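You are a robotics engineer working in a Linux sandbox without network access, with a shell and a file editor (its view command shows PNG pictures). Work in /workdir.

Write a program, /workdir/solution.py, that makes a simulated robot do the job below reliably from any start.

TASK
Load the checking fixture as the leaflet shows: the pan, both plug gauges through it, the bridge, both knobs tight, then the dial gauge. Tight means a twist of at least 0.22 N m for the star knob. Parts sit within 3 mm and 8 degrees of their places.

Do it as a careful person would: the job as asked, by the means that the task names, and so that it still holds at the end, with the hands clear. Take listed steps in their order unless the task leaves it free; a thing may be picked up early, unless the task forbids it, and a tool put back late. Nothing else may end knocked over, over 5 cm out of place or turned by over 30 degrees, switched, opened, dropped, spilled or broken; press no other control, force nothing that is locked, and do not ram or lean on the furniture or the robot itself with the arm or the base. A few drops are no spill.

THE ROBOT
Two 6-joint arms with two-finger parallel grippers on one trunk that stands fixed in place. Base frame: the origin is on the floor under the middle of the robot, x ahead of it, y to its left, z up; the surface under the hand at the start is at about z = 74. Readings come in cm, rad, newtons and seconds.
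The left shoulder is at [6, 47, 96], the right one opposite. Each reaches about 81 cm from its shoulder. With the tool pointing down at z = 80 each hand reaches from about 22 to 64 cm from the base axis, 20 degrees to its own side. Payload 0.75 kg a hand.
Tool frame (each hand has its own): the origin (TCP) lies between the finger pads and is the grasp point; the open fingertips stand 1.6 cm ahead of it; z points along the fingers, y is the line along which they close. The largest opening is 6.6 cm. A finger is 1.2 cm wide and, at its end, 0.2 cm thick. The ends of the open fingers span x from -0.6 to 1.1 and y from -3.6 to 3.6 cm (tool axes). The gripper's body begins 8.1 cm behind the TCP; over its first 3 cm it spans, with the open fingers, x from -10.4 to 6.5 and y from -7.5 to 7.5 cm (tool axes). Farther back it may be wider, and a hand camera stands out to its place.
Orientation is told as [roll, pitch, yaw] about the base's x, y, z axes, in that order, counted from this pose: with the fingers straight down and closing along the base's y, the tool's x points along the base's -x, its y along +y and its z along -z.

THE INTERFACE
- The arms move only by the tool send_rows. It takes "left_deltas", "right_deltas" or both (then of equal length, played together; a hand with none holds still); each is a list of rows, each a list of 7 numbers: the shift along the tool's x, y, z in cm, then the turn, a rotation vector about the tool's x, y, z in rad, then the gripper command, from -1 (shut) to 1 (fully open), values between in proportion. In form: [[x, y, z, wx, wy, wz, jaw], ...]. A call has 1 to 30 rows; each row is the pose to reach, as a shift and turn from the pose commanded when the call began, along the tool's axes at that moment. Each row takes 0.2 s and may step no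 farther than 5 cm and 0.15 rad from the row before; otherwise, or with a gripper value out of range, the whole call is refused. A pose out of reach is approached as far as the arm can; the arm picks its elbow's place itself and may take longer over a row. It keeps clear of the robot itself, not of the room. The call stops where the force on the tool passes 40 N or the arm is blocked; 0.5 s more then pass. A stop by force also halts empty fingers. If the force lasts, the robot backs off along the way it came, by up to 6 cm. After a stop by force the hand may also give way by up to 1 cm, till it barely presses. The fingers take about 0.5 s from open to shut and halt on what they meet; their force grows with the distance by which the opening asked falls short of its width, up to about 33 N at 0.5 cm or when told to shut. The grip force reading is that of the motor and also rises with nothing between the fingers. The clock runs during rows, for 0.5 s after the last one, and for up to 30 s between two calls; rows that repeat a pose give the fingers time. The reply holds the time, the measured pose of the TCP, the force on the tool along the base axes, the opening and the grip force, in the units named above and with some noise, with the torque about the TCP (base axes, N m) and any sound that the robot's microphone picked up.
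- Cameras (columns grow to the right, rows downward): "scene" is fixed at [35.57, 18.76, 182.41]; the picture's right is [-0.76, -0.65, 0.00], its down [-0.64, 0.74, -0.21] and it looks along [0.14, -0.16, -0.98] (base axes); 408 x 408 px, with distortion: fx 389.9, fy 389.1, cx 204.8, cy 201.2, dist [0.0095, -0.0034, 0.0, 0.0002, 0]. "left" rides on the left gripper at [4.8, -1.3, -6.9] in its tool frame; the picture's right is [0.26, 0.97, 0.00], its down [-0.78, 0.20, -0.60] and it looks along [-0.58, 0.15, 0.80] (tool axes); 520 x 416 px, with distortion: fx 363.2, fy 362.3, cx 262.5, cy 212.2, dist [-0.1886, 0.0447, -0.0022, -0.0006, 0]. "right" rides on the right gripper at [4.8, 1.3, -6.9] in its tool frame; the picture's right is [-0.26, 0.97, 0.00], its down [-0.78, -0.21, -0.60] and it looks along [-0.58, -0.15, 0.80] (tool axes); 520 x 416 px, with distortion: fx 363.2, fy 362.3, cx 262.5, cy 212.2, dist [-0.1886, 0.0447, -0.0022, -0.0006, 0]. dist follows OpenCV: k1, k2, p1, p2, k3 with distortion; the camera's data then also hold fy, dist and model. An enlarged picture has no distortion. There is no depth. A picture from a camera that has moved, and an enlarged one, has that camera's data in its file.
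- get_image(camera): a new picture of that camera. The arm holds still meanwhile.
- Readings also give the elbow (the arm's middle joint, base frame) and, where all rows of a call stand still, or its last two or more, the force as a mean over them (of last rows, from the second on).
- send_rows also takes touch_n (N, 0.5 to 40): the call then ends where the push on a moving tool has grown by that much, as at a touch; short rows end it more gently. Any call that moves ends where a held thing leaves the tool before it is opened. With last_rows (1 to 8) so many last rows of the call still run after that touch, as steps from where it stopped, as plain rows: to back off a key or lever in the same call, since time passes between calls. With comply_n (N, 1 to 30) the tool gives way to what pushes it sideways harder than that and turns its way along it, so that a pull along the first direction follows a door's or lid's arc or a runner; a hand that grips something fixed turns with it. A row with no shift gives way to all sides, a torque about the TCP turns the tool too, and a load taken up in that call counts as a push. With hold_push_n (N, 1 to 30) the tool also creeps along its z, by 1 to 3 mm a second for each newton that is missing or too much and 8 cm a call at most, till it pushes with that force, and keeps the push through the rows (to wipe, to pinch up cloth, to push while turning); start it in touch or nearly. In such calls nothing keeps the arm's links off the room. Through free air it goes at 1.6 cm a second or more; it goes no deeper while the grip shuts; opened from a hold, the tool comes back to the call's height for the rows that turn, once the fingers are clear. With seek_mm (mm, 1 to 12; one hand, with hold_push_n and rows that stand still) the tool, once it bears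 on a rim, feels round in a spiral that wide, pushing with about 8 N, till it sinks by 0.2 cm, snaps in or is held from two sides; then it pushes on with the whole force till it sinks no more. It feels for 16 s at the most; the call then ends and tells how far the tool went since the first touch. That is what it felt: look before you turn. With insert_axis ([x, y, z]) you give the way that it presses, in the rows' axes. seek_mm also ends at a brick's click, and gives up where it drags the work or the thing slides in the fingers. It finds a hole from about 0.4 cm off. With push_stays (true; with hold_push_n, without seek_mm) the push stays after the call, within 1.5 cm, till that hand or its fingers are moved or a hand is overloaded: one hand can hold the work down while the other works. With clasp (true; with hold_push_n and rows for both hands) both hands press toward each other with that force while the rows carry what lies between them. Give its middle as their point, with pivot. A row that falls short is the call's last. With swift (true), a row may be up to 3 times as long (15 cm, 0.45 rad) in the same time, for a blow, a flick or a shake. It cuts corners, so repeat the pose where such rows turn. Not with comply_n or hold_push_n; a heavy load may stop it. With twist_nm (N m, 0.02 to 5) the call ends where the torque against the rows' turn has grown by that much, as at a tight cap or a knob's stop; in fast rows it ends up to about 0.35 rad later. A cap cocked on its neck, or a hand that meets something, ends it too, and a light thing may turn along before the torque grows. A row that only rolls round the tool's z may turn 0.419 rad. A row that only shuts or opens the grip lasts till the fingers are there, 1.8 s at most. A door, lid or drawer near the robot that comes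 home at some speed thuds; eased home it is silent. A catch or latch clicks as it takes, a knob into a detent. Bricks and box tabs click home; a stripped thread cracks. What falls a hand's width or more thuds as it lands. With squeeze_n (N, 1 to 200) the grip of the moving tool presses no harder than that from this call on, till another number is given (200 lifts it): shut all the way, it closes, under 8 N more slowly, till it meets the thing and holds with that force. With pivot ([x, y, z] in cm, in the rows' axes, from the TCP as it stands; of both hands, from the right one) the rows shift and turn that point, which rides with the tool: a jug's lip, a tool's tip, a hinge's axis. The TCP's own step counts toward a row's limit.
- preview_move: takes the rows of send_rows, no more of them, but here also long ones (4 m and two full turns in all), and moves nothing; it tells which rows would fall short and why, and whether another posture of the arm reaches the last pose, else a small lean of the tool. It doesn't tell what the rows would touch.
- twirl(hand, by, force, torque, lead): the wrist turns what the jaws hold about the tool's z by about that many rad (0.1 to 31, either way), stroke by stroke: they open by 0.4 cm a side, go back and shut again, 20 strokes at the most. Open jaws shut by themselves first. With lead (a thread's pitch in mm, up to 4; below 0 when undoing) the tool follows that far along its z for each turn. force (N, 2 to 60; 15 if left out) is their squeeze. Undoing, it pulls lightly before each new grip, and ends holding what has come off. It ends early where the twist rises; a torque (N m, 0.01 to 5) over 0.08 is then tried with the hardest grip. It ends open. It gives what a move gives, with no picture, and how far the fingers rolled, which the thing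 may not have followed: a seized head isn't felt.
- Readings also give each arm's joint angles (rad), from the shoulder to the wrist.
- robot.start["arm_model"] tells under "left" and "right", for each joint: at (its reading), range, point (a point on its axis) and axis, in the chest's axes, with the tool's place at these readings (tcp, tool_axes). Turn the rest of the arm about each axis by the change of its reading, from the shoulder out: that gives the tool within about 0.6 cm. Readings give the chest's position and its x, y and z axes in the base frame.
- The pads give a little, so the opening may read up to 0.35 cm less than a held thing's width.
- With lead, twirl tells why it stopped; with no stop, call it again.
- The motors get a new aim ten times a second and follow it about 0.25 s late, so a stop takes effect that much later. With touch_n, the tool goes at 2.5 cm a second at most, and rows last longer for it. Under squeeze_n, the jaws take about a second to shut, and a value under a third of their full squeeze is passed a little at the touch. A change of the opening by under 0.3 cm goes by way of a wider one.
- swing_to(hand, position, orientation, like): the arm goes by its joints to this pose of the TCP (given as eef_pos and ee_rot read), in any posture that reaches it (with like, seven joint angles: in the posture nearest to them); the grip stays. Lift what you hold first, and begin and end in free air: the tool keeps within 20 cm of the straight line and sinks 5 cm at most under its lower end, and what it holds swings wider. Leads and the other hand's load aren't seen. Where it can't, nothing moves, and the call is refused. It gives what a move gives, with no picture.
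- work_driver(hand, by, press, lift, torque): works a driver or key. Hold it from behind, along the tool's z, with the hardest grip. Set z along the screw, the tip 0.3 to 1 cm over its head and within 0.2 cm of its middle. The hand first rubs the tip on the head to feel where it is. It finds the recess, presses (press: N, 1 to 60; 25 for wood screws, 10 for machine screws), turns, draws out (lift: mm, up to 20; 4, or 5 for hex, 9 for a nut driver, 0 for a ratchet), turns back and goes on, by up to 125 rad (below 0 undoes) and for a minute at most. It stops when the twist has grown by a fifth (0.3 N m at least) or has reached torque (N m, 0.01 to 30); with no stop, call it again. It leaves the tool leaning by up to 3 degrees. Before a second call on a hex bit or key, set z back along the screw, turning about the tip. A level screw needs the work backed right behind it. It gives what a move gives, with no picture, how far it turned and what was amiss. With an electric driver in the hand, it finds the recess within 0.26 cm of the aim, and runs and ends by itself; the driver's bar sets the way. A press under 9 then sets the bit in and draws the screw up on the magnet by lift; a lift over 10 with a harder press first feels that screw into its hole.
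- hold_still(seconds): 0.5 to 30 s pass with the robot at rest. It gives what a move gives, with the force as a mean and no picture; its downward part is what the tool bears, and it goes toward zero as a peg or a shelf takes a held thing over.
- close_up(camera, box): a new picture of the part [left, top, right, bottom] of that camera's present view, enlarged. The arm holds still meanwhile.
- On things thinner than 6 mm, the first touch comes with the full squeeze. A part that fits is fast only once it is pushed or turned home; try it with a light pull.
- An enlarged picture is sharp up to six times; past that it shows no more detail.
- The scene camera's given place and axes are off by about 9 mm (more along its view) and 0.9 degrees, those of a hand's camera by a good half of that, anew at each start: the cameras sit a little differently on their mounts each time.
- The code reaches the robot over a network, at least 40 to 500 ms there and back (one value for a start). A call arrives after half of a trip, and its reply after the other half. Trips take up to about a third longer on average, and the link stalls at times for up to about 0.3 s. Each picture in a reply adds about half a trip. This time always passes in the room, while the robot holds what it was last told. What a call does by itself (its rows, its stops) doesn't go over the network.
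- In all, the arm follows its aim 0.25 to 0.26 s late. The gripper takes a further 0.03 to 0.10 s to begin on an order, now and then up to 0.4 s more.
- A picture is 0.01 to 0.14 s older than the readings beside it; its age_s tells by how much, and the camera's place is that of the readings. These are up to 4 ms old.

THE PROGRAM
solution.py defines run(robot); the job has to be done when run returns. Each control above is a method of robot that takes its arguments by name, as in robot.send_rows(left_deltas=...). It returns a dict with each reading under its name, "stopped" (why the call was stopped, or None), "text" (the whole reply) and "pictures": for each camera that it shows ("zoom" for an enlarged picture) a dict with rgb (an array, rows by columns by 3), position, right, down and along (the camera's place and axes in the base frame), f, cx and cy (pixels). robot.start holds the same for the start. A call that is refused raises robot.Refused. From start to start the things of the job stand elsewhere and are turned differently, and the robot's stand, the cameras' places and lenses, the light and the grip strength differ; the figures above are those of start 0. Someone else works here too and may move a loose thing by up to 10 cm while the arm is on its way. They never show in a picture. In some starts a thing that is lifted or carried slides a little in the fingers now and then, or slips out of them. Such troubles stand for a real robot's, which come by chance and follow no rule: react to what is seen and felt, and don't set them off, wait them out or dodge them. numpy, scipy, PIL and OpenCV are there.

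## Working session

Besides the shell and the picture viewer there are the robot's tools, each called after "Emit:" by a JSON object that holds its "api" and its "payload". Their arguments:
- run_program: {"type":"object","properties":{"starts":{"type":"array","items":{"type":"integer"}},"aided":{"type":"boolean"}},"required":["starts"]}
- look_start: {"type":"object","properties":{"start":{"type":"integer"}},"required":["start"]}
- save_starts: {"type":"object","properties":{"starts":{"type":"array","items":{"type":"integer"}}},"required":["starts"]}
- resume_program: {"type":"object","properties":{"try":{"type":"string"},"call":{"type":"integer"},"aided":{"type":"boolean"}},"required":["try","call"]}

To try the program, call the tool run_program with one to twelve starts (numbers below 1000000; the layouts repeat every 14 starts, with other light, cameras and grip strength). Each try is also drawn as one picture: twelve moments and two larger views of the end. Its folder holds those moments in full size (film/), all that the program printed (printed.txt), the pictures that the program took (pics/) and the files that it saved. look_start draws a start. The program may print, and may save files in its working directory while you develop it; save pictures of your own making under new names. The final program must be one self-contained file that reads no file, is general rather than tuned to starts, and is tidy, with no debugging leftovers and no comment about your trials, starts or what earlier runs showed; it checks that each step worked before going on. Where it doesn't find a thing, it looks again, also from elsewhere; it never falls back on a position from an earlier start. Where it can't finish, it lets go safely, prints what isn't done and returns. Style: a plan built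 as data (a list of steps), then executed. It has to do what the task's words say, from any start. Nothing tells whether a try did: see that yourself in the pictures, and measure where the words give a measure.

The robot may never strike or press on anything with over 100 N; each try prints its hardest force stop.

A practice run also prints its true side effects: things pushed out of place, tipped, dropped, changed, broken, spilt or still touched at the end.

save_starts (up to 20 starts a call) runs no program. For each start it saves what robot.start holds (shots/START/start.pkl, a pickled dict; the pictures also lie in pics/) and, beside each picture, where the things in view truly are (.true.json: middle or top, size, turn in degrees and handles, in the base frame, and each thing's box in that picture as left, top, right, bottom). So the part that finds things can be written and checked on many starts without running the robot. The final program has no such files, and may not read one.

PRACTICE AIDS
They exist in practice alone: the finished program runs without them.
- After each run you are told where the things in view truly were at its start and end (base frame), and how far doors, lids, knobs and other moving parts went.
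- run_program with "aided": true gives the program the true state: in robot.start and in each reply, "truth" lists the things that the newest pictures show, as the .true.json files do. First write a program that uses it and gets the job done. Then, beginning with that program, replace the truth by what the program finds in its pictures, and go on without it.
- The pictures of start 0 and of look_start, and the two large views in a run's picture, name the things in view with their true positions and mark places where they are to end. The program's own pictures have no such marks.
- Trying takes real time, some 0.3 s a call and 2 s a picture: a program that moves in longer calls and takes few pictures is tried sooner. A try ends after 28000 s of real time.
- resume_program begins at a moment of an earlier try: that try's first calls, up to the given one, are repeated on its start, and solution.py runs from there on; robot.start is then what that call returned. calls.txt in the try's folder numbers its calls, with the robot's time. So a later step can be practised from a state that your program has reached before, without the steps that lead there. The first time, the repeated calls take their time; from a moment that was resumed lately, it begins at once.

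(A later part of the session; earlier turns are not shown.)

```bash
cd /workdir && cat src/f_arm.py src/g_cell.py
```

```text
# ---------------------------------------------------------------- one arm
OPEN = 6.6


class Trouble(Exception):
    """Something didn't go as planned; the step has to be taken up afresh."""


def fingers_of(tool, width):
    return [Body(FINGERS[s], pose(p=(0, s * width / 2, 0)), tool) for s in SIDES]


def weigh(told, noise):
    """Square root of an information matrix, once independent noise is added."""
    cover = np.linalg.inv(told + 1e-3 * np.eye(len(told))) + np.diag(np.square(noise))
    return np.linalg.inv(np.linalg.cholesky((cover + cover.T) / 2))


class Arm:
    """Knows where an arm truly is, and moves it in spite of its soft, sticky joints."""
    SAG = np.radians([0, 0.176, 0.085, 0, 0, 0])             # for each N m of weight
    DRAG = np.radians([0.15, 0.55, 0.55, 0.2, 0.3, 0.12])    # how far a moving joint trails its aim
    LOAD_DRAG = np.radians([0, 0.08, 0, 0, 0, 0])            # and how much farther for each N m
    WRIST = np.arange(6) >= 3
    LOW = np.array([-1.9, -1.3, 0.3, -2.4, 0.3, -2.85])
    HIGH = np.array([1.9, 1.205, 2.7, 2.4, 2.1, 2.85])
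    DOUBT = np.array([3, 3, 0.1, 1e-3, 1e-3, 0.03, 0.007, 0.009, 0.009, 0.044, 0.044, 0.044, 0.7, 0.7, 0.7, 0.008, 0.008, 0.008])

    def __init__(self, robot, name):
        start = robot.start
        self.robot, self.name = robot, name
        self.chain = Chain(start["arm_model"][name], start["chest position"])
        self.given_mount = inv(read_pose(start, name)) @ camera_pose(start["pictures"][name])
        self.errors, self.sightings = np.zeros(18), []
        self.base, self.offsets, self.mount = self.unpack(self.errors)
        self.bias = np.zeros((2, 6))
        self.opening, self.held, self.grip = OPEN, None, Body(None, pose(p=PAD))
        self.read(start)
        self.aim, self.aim_known = self.reading - self.lag(self.q, np.zeros(6)), False

    # where it is
    def unpack(self, errors):
        """The base's pose, the joints' offsets and the camera's mount that these errors stand for."""
        return (pose(rot(errors[3:6]), errors[:3]), errors[6:12], self.given_mount @ pose(rot(errors[15:]), errors[12:15]))

    def read(self, reply):
        q = np.array(reply[self.name + "_joint angles"])[Chain.JOINTS]
        tool, points, axes = self.chain.links(q)
        told = read_pose(reply, self.name)
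        jac = np.vstack([np.cross(axes, tool[:3, 3] - points).T / 0.012, axes.T / 0.001, np.eye(6) / 0.0006])
        miss = np.concatenate([(told[:3, 3] - tool[:3, 3]) / 0.012, rotvec(told[:3, :3] @ tool[:3, :3].T) / 0.001, np.zeros(6)])
        self.reading = q + np.linalg.solve(jac.T @ jac, jac.T @ miss)
        self.width = reply[self.name + "_gripper_width"]
        self.twist = -told[:3, 2] @ reply[self.name + "_wrist_torque"]
        self.place()

    def place(self):
        self.q = self.reading + self.offsets
        self.tool = self.grip.parent = Body(None, self.tool_at(self.q))
        self.camera = Body(None, self.mount, self.tool)

    def calibrate(self):
        """Fits the arm's errors to where its camera was seen to be: in the room, or (no reading) on the hand."""
        def misfit(errors):
            base, offsets, mount = self.unpack(errors)
            return np.concatenate([errors / self.DOUBT] + [
                weight @ twist(inv(seen) @ (mount if q is None else base @ self.chain.forward(q + offsets) @ mount))
                for q, seen, weight in self.sightings])
        for turn in range(5):
            miss = misfit(self.errors)
            jac = np.column_stack([(misfit(self.errors + 1e-6 * e) - miss) / 1e-6 for e in np.eye(18)])
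            odd = np.square(miss[18:].reshape(-1, 6)).sum(1) * (turn > 1)
            trust = np.concatenate([np.ones(18), np.repeat(1 / (1 + odd / 30), 6)])
            self.errors = self.errors - np.linalg.solve(jac.T @ (jac * trust[:, None]), jac.T @ (miss * trust))
        self.base, self.offsets, self.mount = self.unpack(self.errors)
        self.place()

    @property
    def shoulder(self):
        return apply(self.base, self.chain.shoulder)

    def tool_at(self, q):
        return self.base @ self.chain.forward(q)

    def joints(self, t):
        return self.chain.inverse(inv(self.base) @ t)

    def strain(self, t):
        """How awkward tool poses are for the arm; inf where they are out of its reach."""
        t = inv(self.base) @ t
        q, far = self.chain.inverse(t) - self.offsets, np.linalg.norm(self.chain.stretch(t), axis=-1)
        cost = (0.5 * np.clip((far - 57) / 3, 0, 1) ** 2 + 0.3 * np.clip((32 - far) / 10, 0, 1) ** 2
                + 0.4 * np.clip((0.8 - q[..., 4]) / 0.5, 0, 1) ** 2 + 0.05 * q[..., 3] ** 2 + 0.015 * q[..., 5] ** 2)
        return np.where((far < 59.8) & (q > self.LOW).all(-1) & (q < self.HIGH).all(-1), cost, np.inf)

    def limbs(self, q):
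        _, points, axes = self.chain.links(q)
        return [Body(FOREARM, self.base @ pose(frame(b - a, axes[1]), b)) for a, b in (points[1:3], points[2:4])]

    def bulk(self, tool):
        return [Body(PALM, parent=tool), Body(LENS, self.given_mount, tool)]

    def bodies(self, q=None):
        """The arm's solids as it stands, or as it would stand with other joint angles."""
        tool = self.tool if q is None else Body(None, self.tool_at(q))
        return fingers_of(tool, self.width) + self.bulk(tool) + self.limbs(self.q if q is None else q)

    def solve(self, goal, point, q=None, lever=1.0):
        """Joint angles that take a point of the tool to its place at the goal pose, waist and elbow held still."""
        q, free, goal = np.array(self.q if q is None else q), [1, 3, 4, 5], inv(self.base) @ goal
        weight = np.array([1, 1, 1, 1, 1, lever])
        for _ in range(4):
            tool, points, axes = self.chain.links(q)
            at = apply(tool, point)
            jac = (np.hstack([np.cross(axes, at - points), axes]) * weight)[free].T
            miss = np.concatenate([apply(goal, point) - at, rotvec(goal[:3, :3] @ tool[:3, :3].T)]) * weight
            q[free] += np.linalg.solve(jac.T @ jac + 1e-4 * np.eye(4), jac.T @ miss)
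        return q

    def raised(self, q, by):
        """Joint angles with the tool about so much higher, by the shoulder alone."""
        reach = np.hypot(*(self.chain.forward(q)[:2, 3] - self.chain.shoulder[:2]))
        return q - np.eye(6)[1] * by / reach

    # how it moves
    def lag(self, q, way):
        """Where the joints come to rest beside their aims after moving this way (0: not moving)."""
        tool, points, axes = self.chain.links(q)
        weight = np.zeros(6)
        for kg, at, count in ((0.8, points[1:3].mean(0), 2), (0.9, points[2:4].mean(0), 3), (0.9, apply(tool, -12.5 * EZ), 6)):
            weight[:count] += (np.cross(at - points, -0.0981 * kg * EZ) * axes).sum(1)[:count]
        learnt = (self.bias[0] * (1 - way) + self.bias[1] * (1 + way)) / 2
        return self.SAG * weight - way * (self.DRAG + self.LOAD_DRAG * np.abs(weight)) + learnt

    def play(self, aims, **options):
        """Sends joint aims as rows. Tells whether they ran to their end."""
        rows, last = [], self.aim
        only_rolls = np.abs(np.array(aims) - last)[:, :5].max() < 1e-6
        for aim in aims:
            shift, turn = gap(self.chain.forward(last), self.chain.forward(aim))
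            steps = abs(aim[5] - last[5]) / 0.41 if only_rolls else max(shift / 4.6, turn / 0.138)
            rows += list(np.linspace(last, aim, 2 + int(steps))[1:])
            last = aim
        for i in range(0, len(rows), 30):
            origin = inv(self.chain.forward(self.aim))
            deltas = [[*map(float, twist(origin @ self.chain.forward(aim))), float(2 * self.opening / OPEN - 1)]
                      for aim in rows[i:i + 30]]
            reply = self.robot.send_rows(**{self.name + "_deltas": deltas}, **options)
            self.read(reply)
            if reply["stopped"]:
                self.aim, self.aim_known = self.reading, False
                return False
            self.aim = rows[i + len(deltas) - 1]
        return True

    def follow(self, path, learn=True):
        """Leads the joints along a path, a row for each point; in free air it learns from where they end."""
        way, last, aims = np.zeros(6), self.q, []
        for q in path:
            way, last = np.where(np.abs(q - last) > 1e-5, np.sign(q - last), way), q
            aims.append(q - self.offsets - self.lag(q, way))
        ended = self.play(aims + aims[-1:])
        if ended and learn:
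            miss = np.clip(self.q - last, -0.012, 0.012) * 0.8
            self.bias = np.clip(self.bias + miss * [way < 0, way > 0], -0.025, 0.025)
        return ended

    def glide(self, path, pace=1.0):
        """Moves through free air along a path of joint angles, easing in and out."""
        path = np.vstack([self.q, path])
        poses = [self.chain.forward(q) for q in path]
        steps = np.array([gap(a, b) for a, b in zip(poses, poses[1:])]) / [4.0, 0.125]
        steps = np.maximum(steps.max(1), np.abs(np.diff(path, axis=0)).max(1) / 0.16) / pace
        along = np.concatenate([[0], np.cumsum(steps + 1e-9)])
        count = int(np.ceil(along[-1] + min(3, 2 * np.sqrt(along[-1]))))
        speed = np.minimum(1, np.minimum(np.arange(count) + 0.7, count - np.arange(count) - 0.6) / 3)
        marks = np.cumsum(speed) / speed.sum() * along[-1]
        if not self.follow(np.column_stack([np.interp(marks, along, joint) for joint in path.T])):
            raise Trouble(f"the {self.name} arm was stopped on its way")

    def rest(self):
        """Lets the joints stand where they are, with no pull left in them."""
        self.play([self.reading - self.lag(self.q, np.zeros(6))])

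    def set_jaws(self, opening, **options):
        self.opening = float(np.clip(opening, 0, OPEN))
        self.play([self.aim] * 2, **options)

    def renew_aim(self):
        """After a stop the commanded pose is known only roughly: in free air, set it anew."""
        aim = self.reading - self.lag(self.q, np.zeros(6))
        t = self.chain.forward(aim)
        turn = Rotation.from_matrix(t[:3, :3] @ np.diag([-1.0, 1, -1])).as_euler("xyz")
        try:
            reply = self.robot.swing_to(hand=self.name, position=t[:3, 3].tolist(), orientation=turn.tolist(),
                                        like=np.insert(aim, 2, 0).tolist())
        except self.robot.Refused:
            return
        self.read(reply)
        self.aim, self.aim_known = aim, not reply["stopped"]

    def miss(self, goal, point, lever):
        """How far from its place at the goal a point of the tool would land if the shoulder alone were lowered."""
        q = self.solve(goal, point, lever=lever)
        landing = self.tool_at(np.where(np.arange(6) == 1, q, self.q))
        askew = rotvec(self.tool_at(q)[:3, :3] @ landing[:3, :3].T)[2]
        return np.hypot(np.linalg.norm(apply(landing, point) - apply(goal, point)), askew * lever)

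    def urge(self, q, moving):
        """One small step toward joint angles; only the moving joints are pulled past their friction."""
        way = np.clip((q - self.q) / 0.002, -1, 1) * moving
        return self.play([q - self.offsets - self.lag(q, way)] * 2)

    def settle(self, goal, point, within=0.15):
        """Takes a point of the tool the last millimetres to its place at the goal; returns how far above that it ends."""
        for turn in range(7):
            off = apply(self.tool.pose, point) - apply(goal, point)
            moving = self.WRIST * (np.hypot(*off[:2]) > within) * 0.6 + np.eye(6)[1] * (abs(off[2]) > 0.22)
            if turn == 6 or not moving.any():
                return off[2]
            q = self.solve(shifted(goal, EZ * off[2] * (0.4 - 0.2 * turn if moving[1] else 1)), point)
            self.urge(q, moving)

    def spin(self, axis, point, by, pace):
        """Joint aims that turn the tool about a line of its own, by pace rad a row."""
        tool = self.tool.pose
        angles = np.linspace(0, by, int(abs(by) / pace) + 2)
        path = self.joints(np.array([tool @ turned(np.eye(4), axis * a, point) for a in angles]))
        way = np.clip(np.diff(path, axis=0) / 0.002, -1, 1)
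        return self.aim + path[1:] - path[0] + way * self.DRAG

    def trim(self, goal, point, within, lever=1.0):
        """Sets the wrist so that lowering the shoulder alone takes a point of the tool to its place at the goal."""
        for _ in range(5):
            if self.miss(goal, point, lever) > within:
                self.urge(np.where(self.WRIST, self.solve(goal, point, lever=lever), self.q), 0.6 * self.WRIST)


# ---------------------------------------------------------------- the cell: looking, finding, travelling
LOOSE = (BRIDGE, PAN, ROUND_PLUG, SQUARE_PLUG, KNOB, KNOB, DIAL)


def tint_of(picture):
    chroma = View(picture["rgb"], 1.0, (0, 0), None).chroma.reshape(-1, 2)
    return np.median(chroma[np.abs(chroma).max(1) < max(0.25, np.quantile(np.abs(chroma).max(1), 0.2))], 0)


class Cell:
    """What is known of the bench, with the means to learn more and to move the arms over it."""

    def __init__(self, robot):
        self.robot = robot
        self.lenses = {name: {k: v for k, v in p.items() if k != "rgb"} | {"size": np.array(p["rgb"].shape[1::-1]), "tint": tint_of(p)}
                       for name, p in robot.start["pictures"].items()}
        self.overhead = Body(None, camera_pose(self.lenses["scene"]))
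        self.arms = [Arm(robot, name) for name in HANDS]
        self.things, self.fixture = [], None

    def other(self, arm):
        return self.arms[arm is self.arms[0]]

    def besides(self, *things):
        return [t for t in self.things if t not in things]

    def obstacles(self, *exempt):
        return self.besides(*exempt) + [Body(BENCH), Body(STAND, self.arms[0].base)]

    # pictures
    def look(self, arm, point=None, span=None):
        """A view from an arm's camera (None: from overhead), enlarged to span cm about a point if one is given."""
        name, camera = (arm.name, arm.camera) if arm else ("scene", Body(parent=self.overhead))
        lens = self.lenses[name]
        corner, size = np.zeros(2), lens["size"]
        if point is not None:
            p = apply(inv(camera.pose), point)
            depth = max(p[2], 1.0)
            spread = min(p[:2] @ p[:2] / depth ** 2, 1.5)
            uv = p[:2] / depth * (1 + lens["dist"][0] * spread + lens["dist"][1] * spread ** 2) * lens["f"] + [lens["cx"], lens["cy"]]
            size = np.round(size * np.clip(span * lens["f"] / depth / size[1], 1 / 6, 1))
            corner = np.clip(np.round(uv - size / 2), 0, lens["size"] - size)
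        picture = self.robot.close_up(camera=name, box=[int(n) for n in (*corner, *(corner + size))])["pictures"]["zoom"]
        arms = [b for a in self.arms for b in (a.bodies()[:2] if a is arm else a.bodies())]
        return View(picture["rgb"], picture["f"], (picture["cx"] - 0.5, picture["cy"] - 0.5), camera, lens["tint"], arms)

    def viewpoints(self, arm, target, distances, slopes):
        """Postures that show the arm's camera a target above the fingers: joint angles, eyes and costs, roll last."""
        far, slope, turn, roll = np.meshgrid(distances, np.radians(slopes), np.arange(18) * np.pi / 9, np.arange(12) * np.pi / 6, indexing="ij")
        angles = np.stack([turn, np.pi / 2 + slope, roll], -1).reshape(-1, 3)
        cameras = np.tile(np.eye(4), (len(angles), 1, 1))
        cameras[:, :3, :3] = Rotation.from_euler("ZYZ", angles).as_matrix()
        cameras[:, :3, 3] = target - cameras[:, :3, 2] * far.reshape(-1, 1)
        tools = cameras @ pose(rot(-0.25 * EX)) @ inv(arm.mount)
        return arm.joints(tools).reshape(-1, 12, 6), cameras[::12, :3, 3], arm.strain(tools).reshape(-1, 12)

    def go_and_see(self, arm, body, distances, slopes, unlike=(), toward=None, room=2.5):
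        """Takes an arm's camera to where it sees a body well, from another side than the eyes in unlike do."""
        target = body.middle
        postures, eyes, cost = self.viewpoints(arm, target, distances, slopes)
        cost += 0.12 * np.abs(postures - arm.q).max(-1) + 0.12 * np.abs(postures - (arm.q if toward is None else toward)).max(-1)
        postures, cost = postures[np.arange(len(cost)), cost.argmin(1)], cost.min(1)
        for eye in unlike:
            cost += 2.0 * (unit(eyes - target) @ unit(eye - target)) ** 4
        points = apply(body.pose, body.shape.points[::1 + len(body.shape.points) // 60])
        screens = self.besides(body) + self.other(arm).bodies()
        best, least = None, np.inf
        for i in np.argsort(cost):
            if cost[i] >= least:
                break
            if self.room(arm, postures[i], self.obstacles()) < 2.5 or self.room(arm, postures[i], self.reach_of(self.other(arm)), room) < room:
                continue
            hidden = cast(screens, eyes[i], unit(points - eyes[i]))[0] < np.linalg.norm(points - eyes[i], axis=1) - 0.3
            if cost[i] + 2.5 * hidden.mean() < least:
                best, least = postures[i], cost[i] + 2.5 * hidden.mean()
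        if best is not None and np.abs(best - arm.q).max() > 0.06:
            self.travel(arm, best, give_way=self.other(arm).held is body)
            arm.rest()
        return best is not None

    # travelling
    def reach_of(self, arm):
        return arm.bodies() + ([arm.held] if arm.held else [])

    def room(self, arm, q, obstacles, most=3.0):
        """How near an arm in a posture, and what it holds, come to obstacles."""
        movers = arm.bodies(q)
        if arm.held:
            movers.append(Body(arm.held.shape, arm.tool_at(q) @ inv(arm.tool.pose) @ arm.held.pose))
        return room_between(movers, [b for b in obstacles if b is not arm.held], most)

    def way(self, arm, goal, obstacles):
        """A path of joint angles to a goal that clears the obstacles and rises no higher than need be."""
        count = int(np.abs((goal - arm.q) * [60, 60, 40, 20, 20, 12]).sum() / 4) + 2
        line = np.linspace(arm.q, goal, count)
        heights = np.array([arm.tool_at(q)[2, 3] for q in line]) - TABLE
        order = np.argsort(np.arange(count) * 0.618 % 1)
        for margin in (2.2, 1.2, 0.3):
            for floor in (0, 6, 9, 12, 15, 19, 24, 30, 38):
                path = [arm.raised(q, max(0.0, floor - h)) for q, h in zip(line, heights)]
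                if all(self.room(arm, path[i], obstacles, margin) >= margin for i in order):
                    return [*path, goal]
        raise Trouble(f"the {arm.name} arm finds no free way")

    def travel(self, arm, goal, give_way=False):
        """Takes an arm to a posture; the other arm makes way unless this one is to."""
        other = self.other(arm)
        if not arm.aim_known:
            if self.room(arm, arm.q, self.obstacles(), 6.0) < 6.0:
                arm.glide([arm.raised(arm.q, 6.0)])
            arm.renew_aim()
        path = self.way(arm, goal, self.obstacles() + (self.reach_of(other) if give_way else []))
        if not give_way and any(self.room(arm, q, self.reach_of(other), 3.5) < 3.5 for q in path):
            self.park(other)
        arm.glide(path, 0.7 if arm.held else 1.0)

    def park(self, arm):
        """Takes an arm out to its own side, off the bench's working area."""
        side = np.sign(arm.shoulder[1])
        q = arm.chain.inverse(pose(rot(EZ * side * 1.1) @ np.diag([-1.0, 1, -1]), (16.5, 67 * side, TABLE + 28)))
        if np.abs(q - arm.q).max() > 0.1:
            self.travel(arm, q, give_way=True)

    # finding
    def find(self, kind, overview, arm=None):
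        """Follows up the clues to a kind of thing in an overview; takes note of the best sighting, if there is one."""
        best, place = SEEN, None
        for cue, anchor, size in kind.cues:
            span = 2 * (kind.shape.radius + np.linalg.norm(kind.shape.centre - anchor) + kind.leeway)
            for uv in clues(overview, self.things, cue, size, 8 if cue == "odd" and size < 3 else 3):
                if best < SURE:
                    spot = overview.on_level(uv, TABLE + anchor[2])
                    view = self.look(arm, spot, span)
                    score, t = search(kind, [view], self.things, view.project(spot), anchor)
                    if score > best and room_between([Thing(kind, t)], [b for b in self.things if not b.kind.flat], 0.0) > -0.5:
                        best, place = score, t
        if place is not None:
            self.things.append(Thing(kind, place))
        return place is not None

    def missing(self):
        kinds = list(LOOSE)
        for thing in self.things:
            if thing.kind in kinds:
                kinds.remove(thing.kind)
        return kinds

    def overviews(self):
        """Views of the bench, each a greater effort than the one before, with the arm that took it (None: overhead)."""
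        yield self.look(None), None
        for arm in self.arms:
            self.park(arm)
        yield self.look(None), None
        middle = self.fixture.pose[1, 3]
        spots = [np.array([x, middle + y, TABLE]) for y in (0, -24, 24, -48, 48) for x in (38, 60)]
        for spot in spots:
            yield self.look(None, spot, 36.0), None
        for spot in spots:
            arm = min(self.arms, key=lambda a: np.linalg.norm(a.shoulder - spot))
            if self.go_and_see(arm, Body(KNOB.shape, pose(p=spot)), (28, 34), (45, 60, 75)):
                yield self.look(arm), arm

    def survey(self, needed=LOOSE):
        """Looks for the parts that aren't accounted for, until the needed kinds are."""
        for overview, arm in self.overviews():
            for kind in self.missing():
                self.find(kind, overview, arm)
            if not any(kind in needed for kind in self.missing()):
                return
        raise Trouble("can't find the " + " and the ".join(kind.name for kind in self.missing()))

    def find_fixture(self):
        """Finds the fixture and what stands by it. All places are counted from the fixture as it is found here."""
        for arm in sorted(self.arms, key=lambda a: -abs(a.tool.pose[1, 3])):
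            self.park(arm)
        self.things = []
        if not self.find(FIXTURE, self.look(None)):
            raise Trouble("can't find the fixture")
        self.fixture = self.things[0]
        view = self.look(None, self.fixture.middle, 38.0)
        fit([(view, self.fixture)], self.things, {self.overhead: (1, 1, 2, 0.016, 0.016, 0.016)}, (8, 5, 3, 3))
        overview = self.look(None)
        for kind in (LEAFLET, RACK) + LOOSE:
            self.find(kind, overview)

    # calibrating
    def sight(self, arm, rough):
        """Learns an arm's errors from a look at the fixture and at its own fingers. Tells whether the look was good."""
        view, fixture = self.look(arm), self.fixture
        handle = Body(None, arm.camera.pose)
        arm.tool.attach(handle)
        start, tried, coarse = handle.local, [], view.shrunk(6)
        for roll in (-0.07, 0.0, 0.07) if rough else ():
            handle.local = start @ pose(rot(EZ * roll))
            (u, v), score = slide(coarse, [fixture], self.things, 20)
            tried.append((score, handle.local @ pose(rot(np.array([v, -u, 0]) / coarse.f * 0.9))))
        handle.local = max(tried, key=lambda t: t[0], default=(0, start))[1]
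        for by, reaches in ((6, (5, 3)), (3, (6, 4)), (1, (6, 4, 3)))[0 if rough else 1:]:
            told = fit([(view.shrunk(by), fixture)], self.things, {handle: (3, 3, 3, 0.1, 0.1, 0.1)}, reaches)
        good = agreement([view], fixture, self.things) > SEEN
        if good:
            arm.sightings.append((arm.reading, handle.local, weigh(told, [0.02] * 3 + [0.001] * 3)))
        if good and not rough:
            fingers = [b for b in view.arms if b.parent is arm.tool]
            for by in (3, 1):
                told = fit([(view.shrunk(by), f) for f in fingers], self.things, {arm.camera: (0.5, 0.5, 0.5, 0.01, 0.01, 0.01)}, (6, 4))
            if min(agreement([view], f, self.things) for f in fingers) > SEEN:
                arm.sightings.append((None, arm.camera.local, weigh(told, [0.03] * 3 + [0.003] * 3)))
        arm.calibrate()
        return good

    def calibrate(self, hand):
        """Shows a hand's camera the fixture from postures as unlike as may be."""
        arm = self.arms[HANDS.index(hand)]
        postures, _, cost = self.viewpoints(arm, self.fixture.middle, (24, 30), (40, 55, 72))
        postures, taken, good = postures[cost < 0.6], [], 0
        scale = np.array([2, 1, 1, 1, 1.5, 0.6])
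        while good < 7:
            if len(taken) >= 14 or not len(postures):
                raise Trouble(f"the {arm.name} hand's camera doesn't make out the fixture")
            if taken:
                merit = np.min([np.linalg.norm((postures - q) * scale, axis=1) for q in taken], 0)
                merit -= 0.15 * np.abs(postures - arm.q).max(1)
            else:
                merit = -np.abs(postures[:, [3, 5]]).sum(1)
            q = postures[merit.argmax()]
            postures = np.delete(postures, merit.argmax(), 0)
            if self.room(arm, q, self.obstacles(), 7.0) >= (7.0 if good < 2 else 4.0):
                self.travel(arm, q)
                arm.rest()
                taken.append(q)
                good += self.sight(arm, rough=good < 3)
```

```bash
cd /workdir && cat src/h_plan.py
```

```text
# ---------------------------------------------------------------- choosing grips and set-downs
def grip_at(at, closing, lean, depth=0.0):
    """The tool's pose in a part's frame: pads at a point, closing along a level line, leaned about that line."""
    r = rot(unit(closing) * np.radians(lean)) @ frame(-EZ, unit(closing))
    return pose(r, at - r @ (PAD - depth * EZ))


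def plug_grips(closing, width, cost):
    return [(grip_at(z * EZ, closing, lean), width, cost + extra + 0.3 * (lean / 60) ** 2)
            for lean in range(-140, 141, 10) for z, extra in ((3.0, 0.0), (3.7, 0.25))]


def pan_grips():
    holds = [((4.9 * i, y, 1.5), EX, abs(y) * 0.15) for i in SIDES for y in (-2, 0, 2)] + [((0, 7.4 * i, 1.5), EY, 0.7) for i in SIDES]
    return [(grip_at(at, closing * j, lean), 0.2, cost + 0.3 * (lean / 40) ** 2)
            for at, closing, cost in holds for j in SIDES for lean in range(-48, 49, 8)]


def bridge_grips():
    def height(lean):
        return 0.28 + 0.58 * np.cos(np.radians(lean)) + 0.5 * abs(np.sin(np.radians(lean)))
    return [(grip_at((0, y, height(lean)), EX, lean), 2.6, 0.25 * y * y + 0.3 * (lean / 50) ** 2)
            for y in (-2, -1, 0, 1, 2) for lean in range(-54, 55, 6)]


class Handling:
    """How a kind of part may be handled.

    alike are the turns that leave it the same; grips are (tool pose, width, cost); rests are (attitude, cost) for
    setting it down between grips. entry is how far above its seat it meets its guides, and lever how much a turn
    about the vertical moves what they guide."""

    def __init__(self, alike, grips, rests, entry, lever):
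        self.alike, self.rests, self.entry, self.lever = alike, rests, entry, lever
        self.grips, self.widths, self.costs = (np.array(column) for column in zip(*grips))


def rests(tilt, turns, cost):
    return [(turn @ tilted(tilt), cost) for turn in turns]


HANDLING = {
    PAN: Handling(spins(1), pan_grips(), rests(0, spins(12), 0.0), 1.6, 7.0),
    BRIDGE: Handling(spins(2), bridge_grips(), rests(0, spins(8, np.pi), 0.0), 2.6, 10.6),
    ROUND_PLUG: Handling(spins(36), plug_grips(EY, 1.78, 0.0), rests(0, spins(1), 0.3) + rests(90, spins(12), 0.5), 1.2, 0.3),
    SQUARE_PLUG: Handling(spins(4), plug_grips(EY, 1.65, 0.0) + plug_grips(EX + EY, 2.3, 0.6),
                          rests(0, spins(4, np.pi / 2), 0.3) + rests(90, spins(12), 0.2), 1.2, 2.0),
    KNOB: Handling(spins(36), [(grip_at(1.45 * EZ, EY, lean), 3.3, 0.5 * min(lean / 50, 1, key=abs) ** 2) for lean in range(-160, 161, 10)],
                   rests(0, spins(1), 0.0) + rests(85, spins(12), 0.5), 0.7, 0.3),
    DIAL: Handling(spins(36), [(grip_at(5.15 * EZ, EY, lean), 4.2, 0.3 * min(lean / 60, 1, key=abs) ** 2) for lean in range(-140, 141, 10)],
                   rests(68, spins(12), 0.3) + rests(85, spins(12), 0.5), 3.78, 0.3),
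}
HAND_CORNERS = np.vstack([PALM.points[ConvexHull(PALM.points).vertices], (6.3, 0, -7.8)])


class Route:
    """Finds the easiest way to get a part to its seat: in one grip, or by way of set-downs on the bench.

    The places are the seat, the set-downs, where the part lies, and poses a little off that for grips in tight spots.
    A choice is a place, an arm, one of the part's like turns and a grip; its clearance is checked only once the
    easiest way makes use of it. With aside, the way has to begin with a set-down."""
    HOP = 1.2
    SLOPPY = np.random.default_rng(0).uniform((-0.25, -0.25, 0.1, -0.12, -0.12, -0.3), (0.25, 0.25, 0.4, 0.12, 0.12, 0.3), (64, 6))

    def __init__(self, cell, part, seat, aside=False):
        self.cell, self.part, self.handling, self.aside = cell, part, HANDLING[part.kind], aside
        self.obstacles = cell.obstacles(part)
        self.grips, self.widths, self.grip_costs = self.handling.grips, self.handling.widths, self.handling.costs
        self.holder = next((a for a, arm in enumerate(cell.arms) if arm.held is part), None)
        if self.holder is not None:
            arm = cell.arms[self.holder]
            self.grips = np.concatenate([self.grips, [inv(part.pose) @ arm.tool.pose]])
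            self.widths, self.grip_costs = np.append(self.widths, arm.width + 0.2), np.append(self.grip_costs, 0.0)
        stations = self.stations()
        sources = [part.pose]
        if self.holder is None and not part.kind.flat:
            sources += [shifted(turned(part.pose, off[3:], part.middle), off[:3]) for off in self.SLOPPY]
        self.places = [seat] + [t for t, _ in stations] + sources
        self.source = 1 + len(stations)
        self.place_costs = np.array([0.0] + [cost + self.HOP for _, cost in stations] + [np.inf] * len(sources))
        self.costs = np.array([[self.estimate(t, arm) for arm in cell.arms] for t in self.places])
        self.costs[self.source + 1:] += 1.0
        self.least = self.costs.min(2)
        self.openings = {}

    def stations(self):
        """Poses for setting the part down on free patches of the bench, with their costs."""
        shape, middle = self.part.shape, self.cell.fixture.pose[1, 3]
        spots = np.stack(np.meshgrid(np.arange(27.0, 62, 2), middle + np.arange(-50.0, 51, 2), [TABLE + 0.5]), -1).reshape(-1, 3)
        free = np.min([b.shape.distance(apply(inv(b.pose), spots)) for b in self.obstacles if b.shape is not BENCH], 0)
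        crowded = np.clip(10 + shape.half.min() - free, 0, None) / 8
        far = np.array([np.linalg.norm((spots - arm.shoulder)[:, :2], axis=1) for arm in self.cell.arms])
        chosen = []
        for off in (far.max(0) - 54, far.max(0) - 54, np.abs(far[0] - 50), np.abs(far[1] - 50)):
            for spot in chosen:
                off = off + 100 * (np.linalg.norm(spots - spot, axis=1) < 5)
            chosen.append(spots[np.argmin(crowded + np.clip(off, 0, None) / 10)])
        found = []
        for spot in chosen:
            for attitude, cost in self.handling.rests:
                body = Body(shape, attitude)
                body.local = shifted(attitude, [*(spot - body.middle)[:2], TABLE - body.lowest])
                if room_between([body], [b for b in self.obstacles if b.shape is not BENCH], 2.0) >= 2.0:
                    found.append((body.local, cost))
        return found

    def estimate(self, place, arm):
        """Costs of all turns and grips at a place, from the arm's reach and the table alone."""
        tools = place @ self.handling.alike[:, None] @ self.grips
        slant = np.abs(tools[..., 2, 1])
        lowest = (tools[..., 2, :3] @ HAND_CORNERS.T).min(-1) + tools[..., 2, 3]
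        fair = (slant < 0.62) & (tools[..., 2, 2] < -0.15) & (lowest > TABLE + 0.7)
        cost = np.full(slant.shape, np.inf)
        above = pose(p=EZ * (self.handling.entry if place is self.places[0] else 0.5))
        cost[fair] = (arm.strain(tools[fair]) + arm.strain(above @ tools[fair])) / 2
        if place is self.places[0]:
            cost += 2.5 * (1 + tools[..., 2, 2]) ** 2
        return cost + self.grip_costs + 6 * slant ** 2 + 0.15 * np.clip(TABLE + 2.5 - lowest, 0, None)

    def tool(self, choice):
        place, _, turn, grip = choice
        return self.places[place] @ self.handling.alike[turn] @ self.grips[grip]

    def hold(self, choice):
        """The tool's pose in the part's frame once the jaws have shut."""
        return self.handling.alike[choice[2]] @ self.grips[choice[3]]

    def check(self, choice):
        """Adds a choice's want of clearance to its cost, and notes how far the jaws may open there."""
        place, a, _, grip = choice
        arm, tool = self.cell.arms[a], Body(None, self.tool(choice))
        others = [b for b in self.obstacles if b.shape is not BENCH]
        itself = [Body(self.part.shape, shifted(self.places[min(place, self.source)], -EZ * h)) for h in (0.0, 1.0, 2.0)]
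        bulk = room_between(arm.bulk(tool) + arm.limbs(arm.joints(tool.local)), self.obstacles + itself[:1], 2.0)
        best, opening = -np.inf, OPEN
        for spare in (0.9, 0.6, 0.35) if bulk > 0.5 else ():
            fingers = fingers_of(tool, self.widths[grip] + 2 * spare)
            room = min(room_between(fingers, others, 0.8), room_between(fingers, itself, 0.8), 8 * (min(f.lowest for f in fingers) - TABLE - 0.08))
            if room > best:
                best, opening = room, self.widths[grip] + 2 * spare
            if room > spare - 0.3 or room < -0.6:
                break
        self.openings[choice] = opening
        self.costs[choice] += 0.3 * (2.0 - bulk) + 4.0 * (0.8 - best) ** 2 if best > 0.05 else np.inf
        self.least[place, a, grip] = self.costs[place, a, :, grip].min()

    def easiest(self):
        """The cost and the choices (pick, put, pick, put ...) of the way that is easiest as far as is known."""
        def choice(place, a, grip):
            return int(place), int(a), int(self.costs[place, a, :, grip].argmin()), int(grip)
        count = len(self.handling.grips)
        onward = np.where(np.arange(len(self.places)) == 0, 0.0, np.inf)
        for _ in range(3):
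            held = (self.least + onward[:, None, None]).min(0)
            onward[1:] = ((self.least + held)[..., :count].min((1, 2)) + self.place_costs)[1:]
        onward[0] = np.inf if self.aside else 0.0
        held = (self.least + onward[:, None, None]).min(0)
        place, choices = self.source + (self.least[self.source:] + held)[..., :count].min((1, 2)).argmin(), []
        total = (self.least[place] + held)[:, :count].min() if self.holder is None else held[self.holder, count]
        while place and np.isfinite(total):
            if choices or self.holder is None:
                held = (self.least + onward[:, None, None]).min(0)
                a, grip = np.unravel_index((self.least[place] + held)[:, :count].argmin(), (2, count))
                choices.append(choice(place, a, grip))
            else:
                a, grip = self.holder, count
            place = (self.least[:, a, grip] + onward).argmin()
            choices.append(choice(place, a, grip))
            onward[0] = 0.0
        return total, choices

    def first(self):
        """The first choice of the easiest way with room enough all along; None if there is no way."""
        while True:
            self.total, choices = self.easiest()
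            unchecked = [c for c in choices if c not in self.openings]
            if not unchecked:
                return choices[0] if choices else None
            self.check(unchecked[0])
```

```bash
cd /workdir && cat src/i_work.py
```

```text
# ---------------------------------------------------------------- picking and placing
SWINGS = [0 * EY] + [side * turn for turn in (0.08 * EX, 0.3 * EY, 0.6 * EY, EY) for side in SIDES]    # of a part in the fingers


def top_of(body):
    return apply(body.pose, body.shape.points)[:, 2].max()


class Handler(Cell):
    """Picks parts up and puts them where they belong."""

    def forget(self, part, why):
        self.things.remove(part)
        raise Trouble(f"the {part.kind.name} {why}")

    def nearest_arm(self, point):
        return min(self.arms, key=lambda arm: np.linalg.norm(arm.shoulder - point))

    def inspect(self, arm, part, toward=None):
        """Settles where a part lies, from two close looks."""
        other, size, views = self.other(arm), part.shape.radius, []
        if room_between([part], other.bodies(), 18.0) < 18.0:
            self.park(other)
        arm.opening = OPEN
        for _ in range(2):
            if self.go_and_see(arm, part, 0.6 * size + np.array([18, 24]), (40, 55, 70, 85), [v.eye for v in views], toward):
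                views.append(self.look(arm, part.middle, 2 * size + 7))
        if not views:
            self.forget(part, "is out of the hands' sight")
        scene, anchor = self.besides(part), part.kind.cues[0][1]
        spot = apply(part.pose, anchor)
        found = [(refine(part, views, scene, level_ground=part.kind.flat), part.local)]
        for order in (views, views[::-1]):
            if not part.kind.flat or max(score for score, _ in found) < SEEN + 0.1:
                found.append(search(part.kind, order, scene, order[0].project(spot), anchor))
        score, part.local = max(found, key=lambda t: t[0])
        if part.kind.flat:
            found.append((refine(part, views, scene, levels=(2.2, 7)) - 0.06, part.local))
            score, part.local = max(found, key=lambda t: t[0])
        if score < SEEN:
            self.forget(part, "isn't where it was")
        return views

    def column(self, arm, goal, point, heights, lever=1.0):
        """Postures that take a point of the tool to these heights above its place at the goal."""
        return [arm.solve(shifted(goal, EZ * h), point, lever=lever) for h in heights]

    def rise(self, arm, by):
        arm.glide(self.column(arm, arm.tool.pose, PAD, np.linspace(0, by, 6)[1:]), 0.3)

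    def check_unmoved(self, arm, part):
        """A last look before the fingers go down."""
        scene = self.besides(part)
        for camera in (arm, None):
            view, twin = self.look(camera, part.middle, 2 * part.shape.radius + 6), Thing(part.kind, part.pose)
            score = refine(twin, [view], scene, levels=(3, 7))
            if score > SEEN - 0.05 and np.linalg.norm(twin.middle - part.middle) < (0.4 if camera else 1.0):
                return
        raise Trouble(f"the {part.kind.name} has moved")

    def pick(self, route, choice):
        arm, part, goal = self.arms[choice[1]], route.part, route.tool(choice)
        opening, width = route.openings[choice], route.widths[choice[3]]
        clear = top_of(part) - apply(goal, PAD)[2] + 3.2
        arm.opening = min(opening, OPEN)
        self.travel(arm, arm.solve(shifted(goal, EZ * clear), PAD, arm.joints(goal)))
        arm.glide(self.column(arm, goal, PAD, [clear, clear - 1.2]), 0.25)
        arm.rest()
        self.check_unmoved(arm, part)
        arm.glide(self.column(arm, goal, PAD, np.linspace(clear - 1.6, 0.9, 4)), 0.15)
        arm.glide(self.column(arm, goal, PAD, [0.5, 0.1]), 0.08)
        above = arm.settle(goal, PAD)
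        arm.rest()
        if above < 0.5:
            arm.set_jaws(0.0)
        if above >= 0.5 or arm.width < 0.07 or abs(arm.width + 0.1 - width) > 0.6:
            arm.set_jaws(opening)
            self.rise(arm, clear)
            raise Trouble(f"the fingers didn't get hold of the {part.kind.name}")
        closing, ideal = arm.tool.pose[:3, 1], part.pose @ route.hold(choice)
        part.local = turned(part.local, np.cross(ideal[:3, 1], closing), apply(ideal, PAD))
        part.local = shifted(part.local, closing * (closing @ (apply(arm.tool.pose, PAD) - apply(ideal, PAD))))
        part.attach(arm.grip)
        arm.held = part
        self.rise(arm, 4.5)
        self.gauge_grip(arm, None)

    def gauge_grip(self, arm, watcher):
        """Finds how the held part truly sits, seen by its own hand and by a watcher (None: from overhead).

        Tells whether it was made out."""
        part, scene = arm.held, self.things
        arm.rest()
        if arm.width < 0.07:
            raise Trouble(f"the {part.kind.name} has slipped out")
        reckoned = arm.tool.local
        views = [self.look(arm), self.look(watcher, part.middle - EZ, 2 * part.shape.radius + 6)]
        free = {views[1].camera: (0.1, 0.1, 0.1, 0.003, 0.003, 0.003), arm.tool: (0.05, 0.05, 0.05, 0.002, 0.002, 0.002)}
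        ground = [(v, self.fixture) for v in views + [self.look(watcher, self.fixture.middle, 30.0)]] if watcher else []
        if ground:
            fit(ground, scene, free, (8, 4))
        tried = []
        for levels, doubt, turn in [((5,), 0.1, 0 * EY)] + [((1, 2.2, 5), 1.0, turn) for turn in SWINGS]:
            arm.grip.local = pose(rot(turn), PAD)
            for level in levels:
                fit([(v.at_grain(part.kind.grain * level, part.middle), part) for v in views], scene,
                    {arm.grip: doubt * np.array([0.5, 0.1, 0.5, 0.1, 0.3, 0.1])}, (5, 3))
            shift, swing = gap(arm.grip.local, pose(p=PAD))
            tried.append((agreement(views, part, scene) - min(0.1 * shift + 0.4 * swing, 0.1), arm.grip.local))
            if len(tried) > 1 and max(score for score, _ in tried) > SURE - 0.12:
                break
        arm.grip.local = max(tried, key=lambda t: t[0])[1]
        fit(ground + [(v, part) for v in views], scene, free | {arm.grip: (0.1, 0.1, 0.1, 0.02, 0.02, 0.02)}, (4, 3))
        made_out = agreement(views, part, scene) > SEEN + min(0.3 * gap(arm.grip.local, np.eye(4))[1], 0.1)
        if made_out:
            part.attach(None)
        arm.tool.local, arm.grip.local = reckoned, pose(p=PAD)
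        part.attach(arm.grip)
        return made_out

    def press_down(self, arm, goal, point, entry, lever):
        """Lowers a held part step by step, feeling round where it bears on something too soon.

        Returns how far above its goal it comes to rest."""
        def height():
            return (apply(arm.tool.pose, point) - apply(goal, point))[2]
        start, lowest, stalls, extra = arm.q, height(), 0, np.zeros(6)
        while lowest > -0.15 and stalls < (2 if lowest < 0.2 else 18 if entry else 4):
            spiral = 0.05 * np.sqrt(max(stalls - 2, 0)) * np.array([np.cos(1.2 * stalls), np.sin(1.2 * stalls), np.sin(0.8 * stalls)])
            aim = shifted(goal, [*spiral[:2], np.clip(height() - 0.3 * (stalls == 0), 0, entry)])
            q = arm.solve(turned(aim, EZ * spiral[2] / max(lever, 2), apply(aim, point)), point, lever=lever)
            extra = np.clip(0.7 * extra + 0.5 * (q - arm.q), -0.012, 0.012) * arm.WRIST * (stalls > 0)
            q[:3] = start[0], arm.raised(arm.q, -min(0.22 + 0.12 * stalls, 0.55))[1], start[2]
            if not arm.urge(q + extra, np.eye(6)[1] + 0.6 * arm.WRIST):
                break
            stalls, lowest = (0, height()) if height() < lowest - 0.1 else (stalls + 1, lowest)
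        return height()

    def release(self, arm, opening):
        part = arm.held
        arm.rest()
        part.attach(None)
        arm.held = None
        arm.set_jaws(opening)
        self.rise(arm, top_of(part) - apply(arm.tool.pose, PAD)[2] + 3.2)

    def post_watcher(self, arm, eyes):
        """Sets the other hand to watch a held part from the side, if it can, but not from where these eyes are."""
        across = unit(np.cross(arm.tool.pose[:3, 1], EZ))
        eyes = eyes + [arm.held.middle + side * across + 0.3 * EZ for side in SIDES]
        try:
            return self.other(arm) if self.go_and_see(self.other(arm), arm.held, (30, 38, 46), (18, 30, 45), eyes, room=8.0) else None
        except Trouble:
            return None

    def bring(self, arm, seat, aside):
        """Carries the held part over its next place, and makes sure of how it sits in the hand.

        Returns the part's pose at that place, whether that is its seat, how far the jaws may open there, and who watches."""
        part, handling, last, eyes = arm.held, HANDLING[arm.held.kind], None, []
        for _ in range(6):
            route = Route(self, part, seat, aside or len(eyes) > 2)
            choice = route.first()
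            if choice is None:
                raise Trouble(f"there is no way on with the {part.kind.name} as it is held")
            final, goal = choice[0] == 0, route.tool(choice)
            target, entry = goal @ inv(arm.tool.pose) @ part.pose, handling.entry * final
            if last is not None and gap(target, last)[0] < 1.0 and gap(target, last)[1] < 0.6:
                return target, final, route.openings[choice], watcher
            hover = entry + 2.6 + 0.2 * part.shape.radius
            self.travel(arm, arm.solve(shifted(goal, EZ * hover), PAD, arm.joints(shifted(goal, EZ * entry))))
            watcher = self.post_watcher(arm, eyes) if final else None
            last = target
            if not self.gauge_grip(arm, watcher) and final:
                last, eyes = None, eyes + [self.other(arm).camera.pose[:3, 3]]
        raise Trouble(f"the {part.kind.name} doesn't stay put in the hand")

    def put(self, arm, seat, aside):
        """Puts the held part into its seat, or down for another grip. Tells whether it went to the seat."""
        part, handling = arm.held, HANDLING[arm.held.kind]
        target, final, opening, watcher = self.bring(arm, seat, aside)
        entry, lever, free = handling.entry * final, handling.lever, True

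        def at_entry():
            inside = inv(arm.tool.pose) @ part.pose
            return shifted(target, EZ * entry) @ inv(inside), inside[:3, 3]

        def askew():
            goal, point = at_entry()
            off = rotvec(arm.tool_at(arm.solve(goal, point, lever=lever))[:3, :3] @ goal[:3, :3].T)
            return np.linalg.norm(off * [1, 1, lever > 1])

        for turn in range(6):
            if free:
                goal, point = at_entry()
                if askew() > 0.012:
                    arm.glide([arm.solve(shifted(goal, EZ * 2.4), point, arm.joints(goal))], 0.3)
                arm.glide(self.column(arm, goal, point, [2.0, 1.0], lever), 0.15)
                if final and self.gauge_grip(arm, watcher) and askew() > 0.05 + 0.03 * turn:
                    continue
                arm.trim(*at_entry(), 0.12 if final else 0.3, lever)
            goal, point = at_entry()
            above = self.press_down(arm, shifted(goal, -EZ * entry), point, entry, lever)
            if above < 0.42 * entry or not final:
                self.release(arm, opening)
                if final:
                    self.locate(part, target, [arm, None] + [watcher] * bool(watcher))
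                return final
            self.rise(arm, entry + 2.0 - above)
            self.gauge_grip(arm, watcher)
            free = part.lowest > target[2, 3] + entry
        if not free:
            self.release(arm, opening)
        raise Trouble(f"the {part.kind.name} won't go in")

    def locate(self, part, target, cameras):
        """Finds a part anew near its target: with the cameras as they stand, else by going closer."""
        views, scene = [self.look(camera, part.middle, 2 * part.shape.radius + 5) for camera in cameras], self.besides(part)
        found = [(refine(part, views, scene, levels=(2.2, 4, 7)) - 0.08, part.local)]
        part.local = target
        found.append((refine(part, views, scene, levels=(7,), doubt=0.05), part.local))
        score, part.local = max(found, key=lambda t: t[0])
        if score < SEEN:
            self.inspect(self.nearest_arm(part.middle), part)

    def pushes(self, part, walls):
        """The ways and lengths by which a part could slide toward the open and nearer to an arm, best first."""
        def slid(by):
            return Body(part.shape, shifted(part.pose, by + 0.3 * EZ))

        def ease(body):
            free = min(b.shape.distance(apply(inv(b.pose), [body.middle]))[0] for b in walls)
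            return min(free, 4.5) - 0.6 * max(np.hypot(*(self.nearest_arm(body.middle).shoulder - body.middle)[:2]) - 64, 0)
        tight, here, found = room_between([slid(0)], walls, 0.3) - 0.2, ease(slid(0)), []
        for way in unit((part.pose @ spins(4) if part.kind.flat else spins(36))[:, :3, 0] * [1, 1, 0]):
            for length in np.arange(2, 18, 2):
                if room_between([slid(way * length)], walls, 0.3) < tight:
                    break
                found.append((ease(slid(way * length)) - here - 0.08 * length, way, min(length, 10)))
        return [(way, length) for gain, way, length in sorted(found, key=lambda p: -p[0]) if gain > 0]

    def shove(self, part):
        """Pushes a hemmed-in part toward the open with shut fingers."""
        walls, tips = [b for b in self.obstacles(part) if b.shape is not BENCH], np.array([0.3, 0, 1.6])
        turns = np.array([s @ grip_at(0 * EZ, EY, lean) for s in spins(24) for lean in range(-56, 57, 8)])[:, :3, :3]
        offsets = [0.0] + [side * part.shape.radius * share for share in (0.3, 0.6, 0.8) for side in SIDES if part.kind.flat]
        for (way, length), offset, height, arm in product(self.pushes(part, walls), offsets, (part.lowest + 0.5, top_of(part) - 0.9), self.arms):
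            through = part.middle + offset * np.cross(EZ, way)
            behind = 30 - cast([part], through - 30 * way, way[None])[0][0]
            if not np.isfinite(behind):
                continue
            start = (through - way * (behind + 1.2)) * [1, 1, 0] + EZ * height
            lines = np.array([[pose(r, start + way * s - r @ tips) for s in np.linspace(0, length + 0.8, 6)] for r in turns])
            cost = arm.strain(lines).max(1) + turns[:, 2, 2]
            for line in lines[np.argsort(cost)[:min(np.isfinite(cost).sum(), 30)]]:
                hands = [fingers_of(Body(None, tool), 0.0) + arm.bulk(Body(None, tool)) for tool in line]
                if room_between(hands[0], [part], 0.15) >= 0.15 and all(room_between(hand, walls, 0.25) >= 0.25 for hand in hands):
                    arm.opening = 0.0
                    self.travel(arm, arm.solve(shifted(line[0], 7 * EZ), tips, arm.joints(line[0])))
                    self.check_unmoved(arm, part)
                    arm.glide(self.column(arm, line[0], tips, [5, 3, 1.5, 0.3]), 0.15)
                    arm.settle(line[0], tips)
                    self.things.remove(part)
                    arm.glide(arm.joints(line), 0.1)
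                    self.rise(arm, 7.0)
                    return
        raise Trouble(f"there is no way to take the {part.kind.name}")
```

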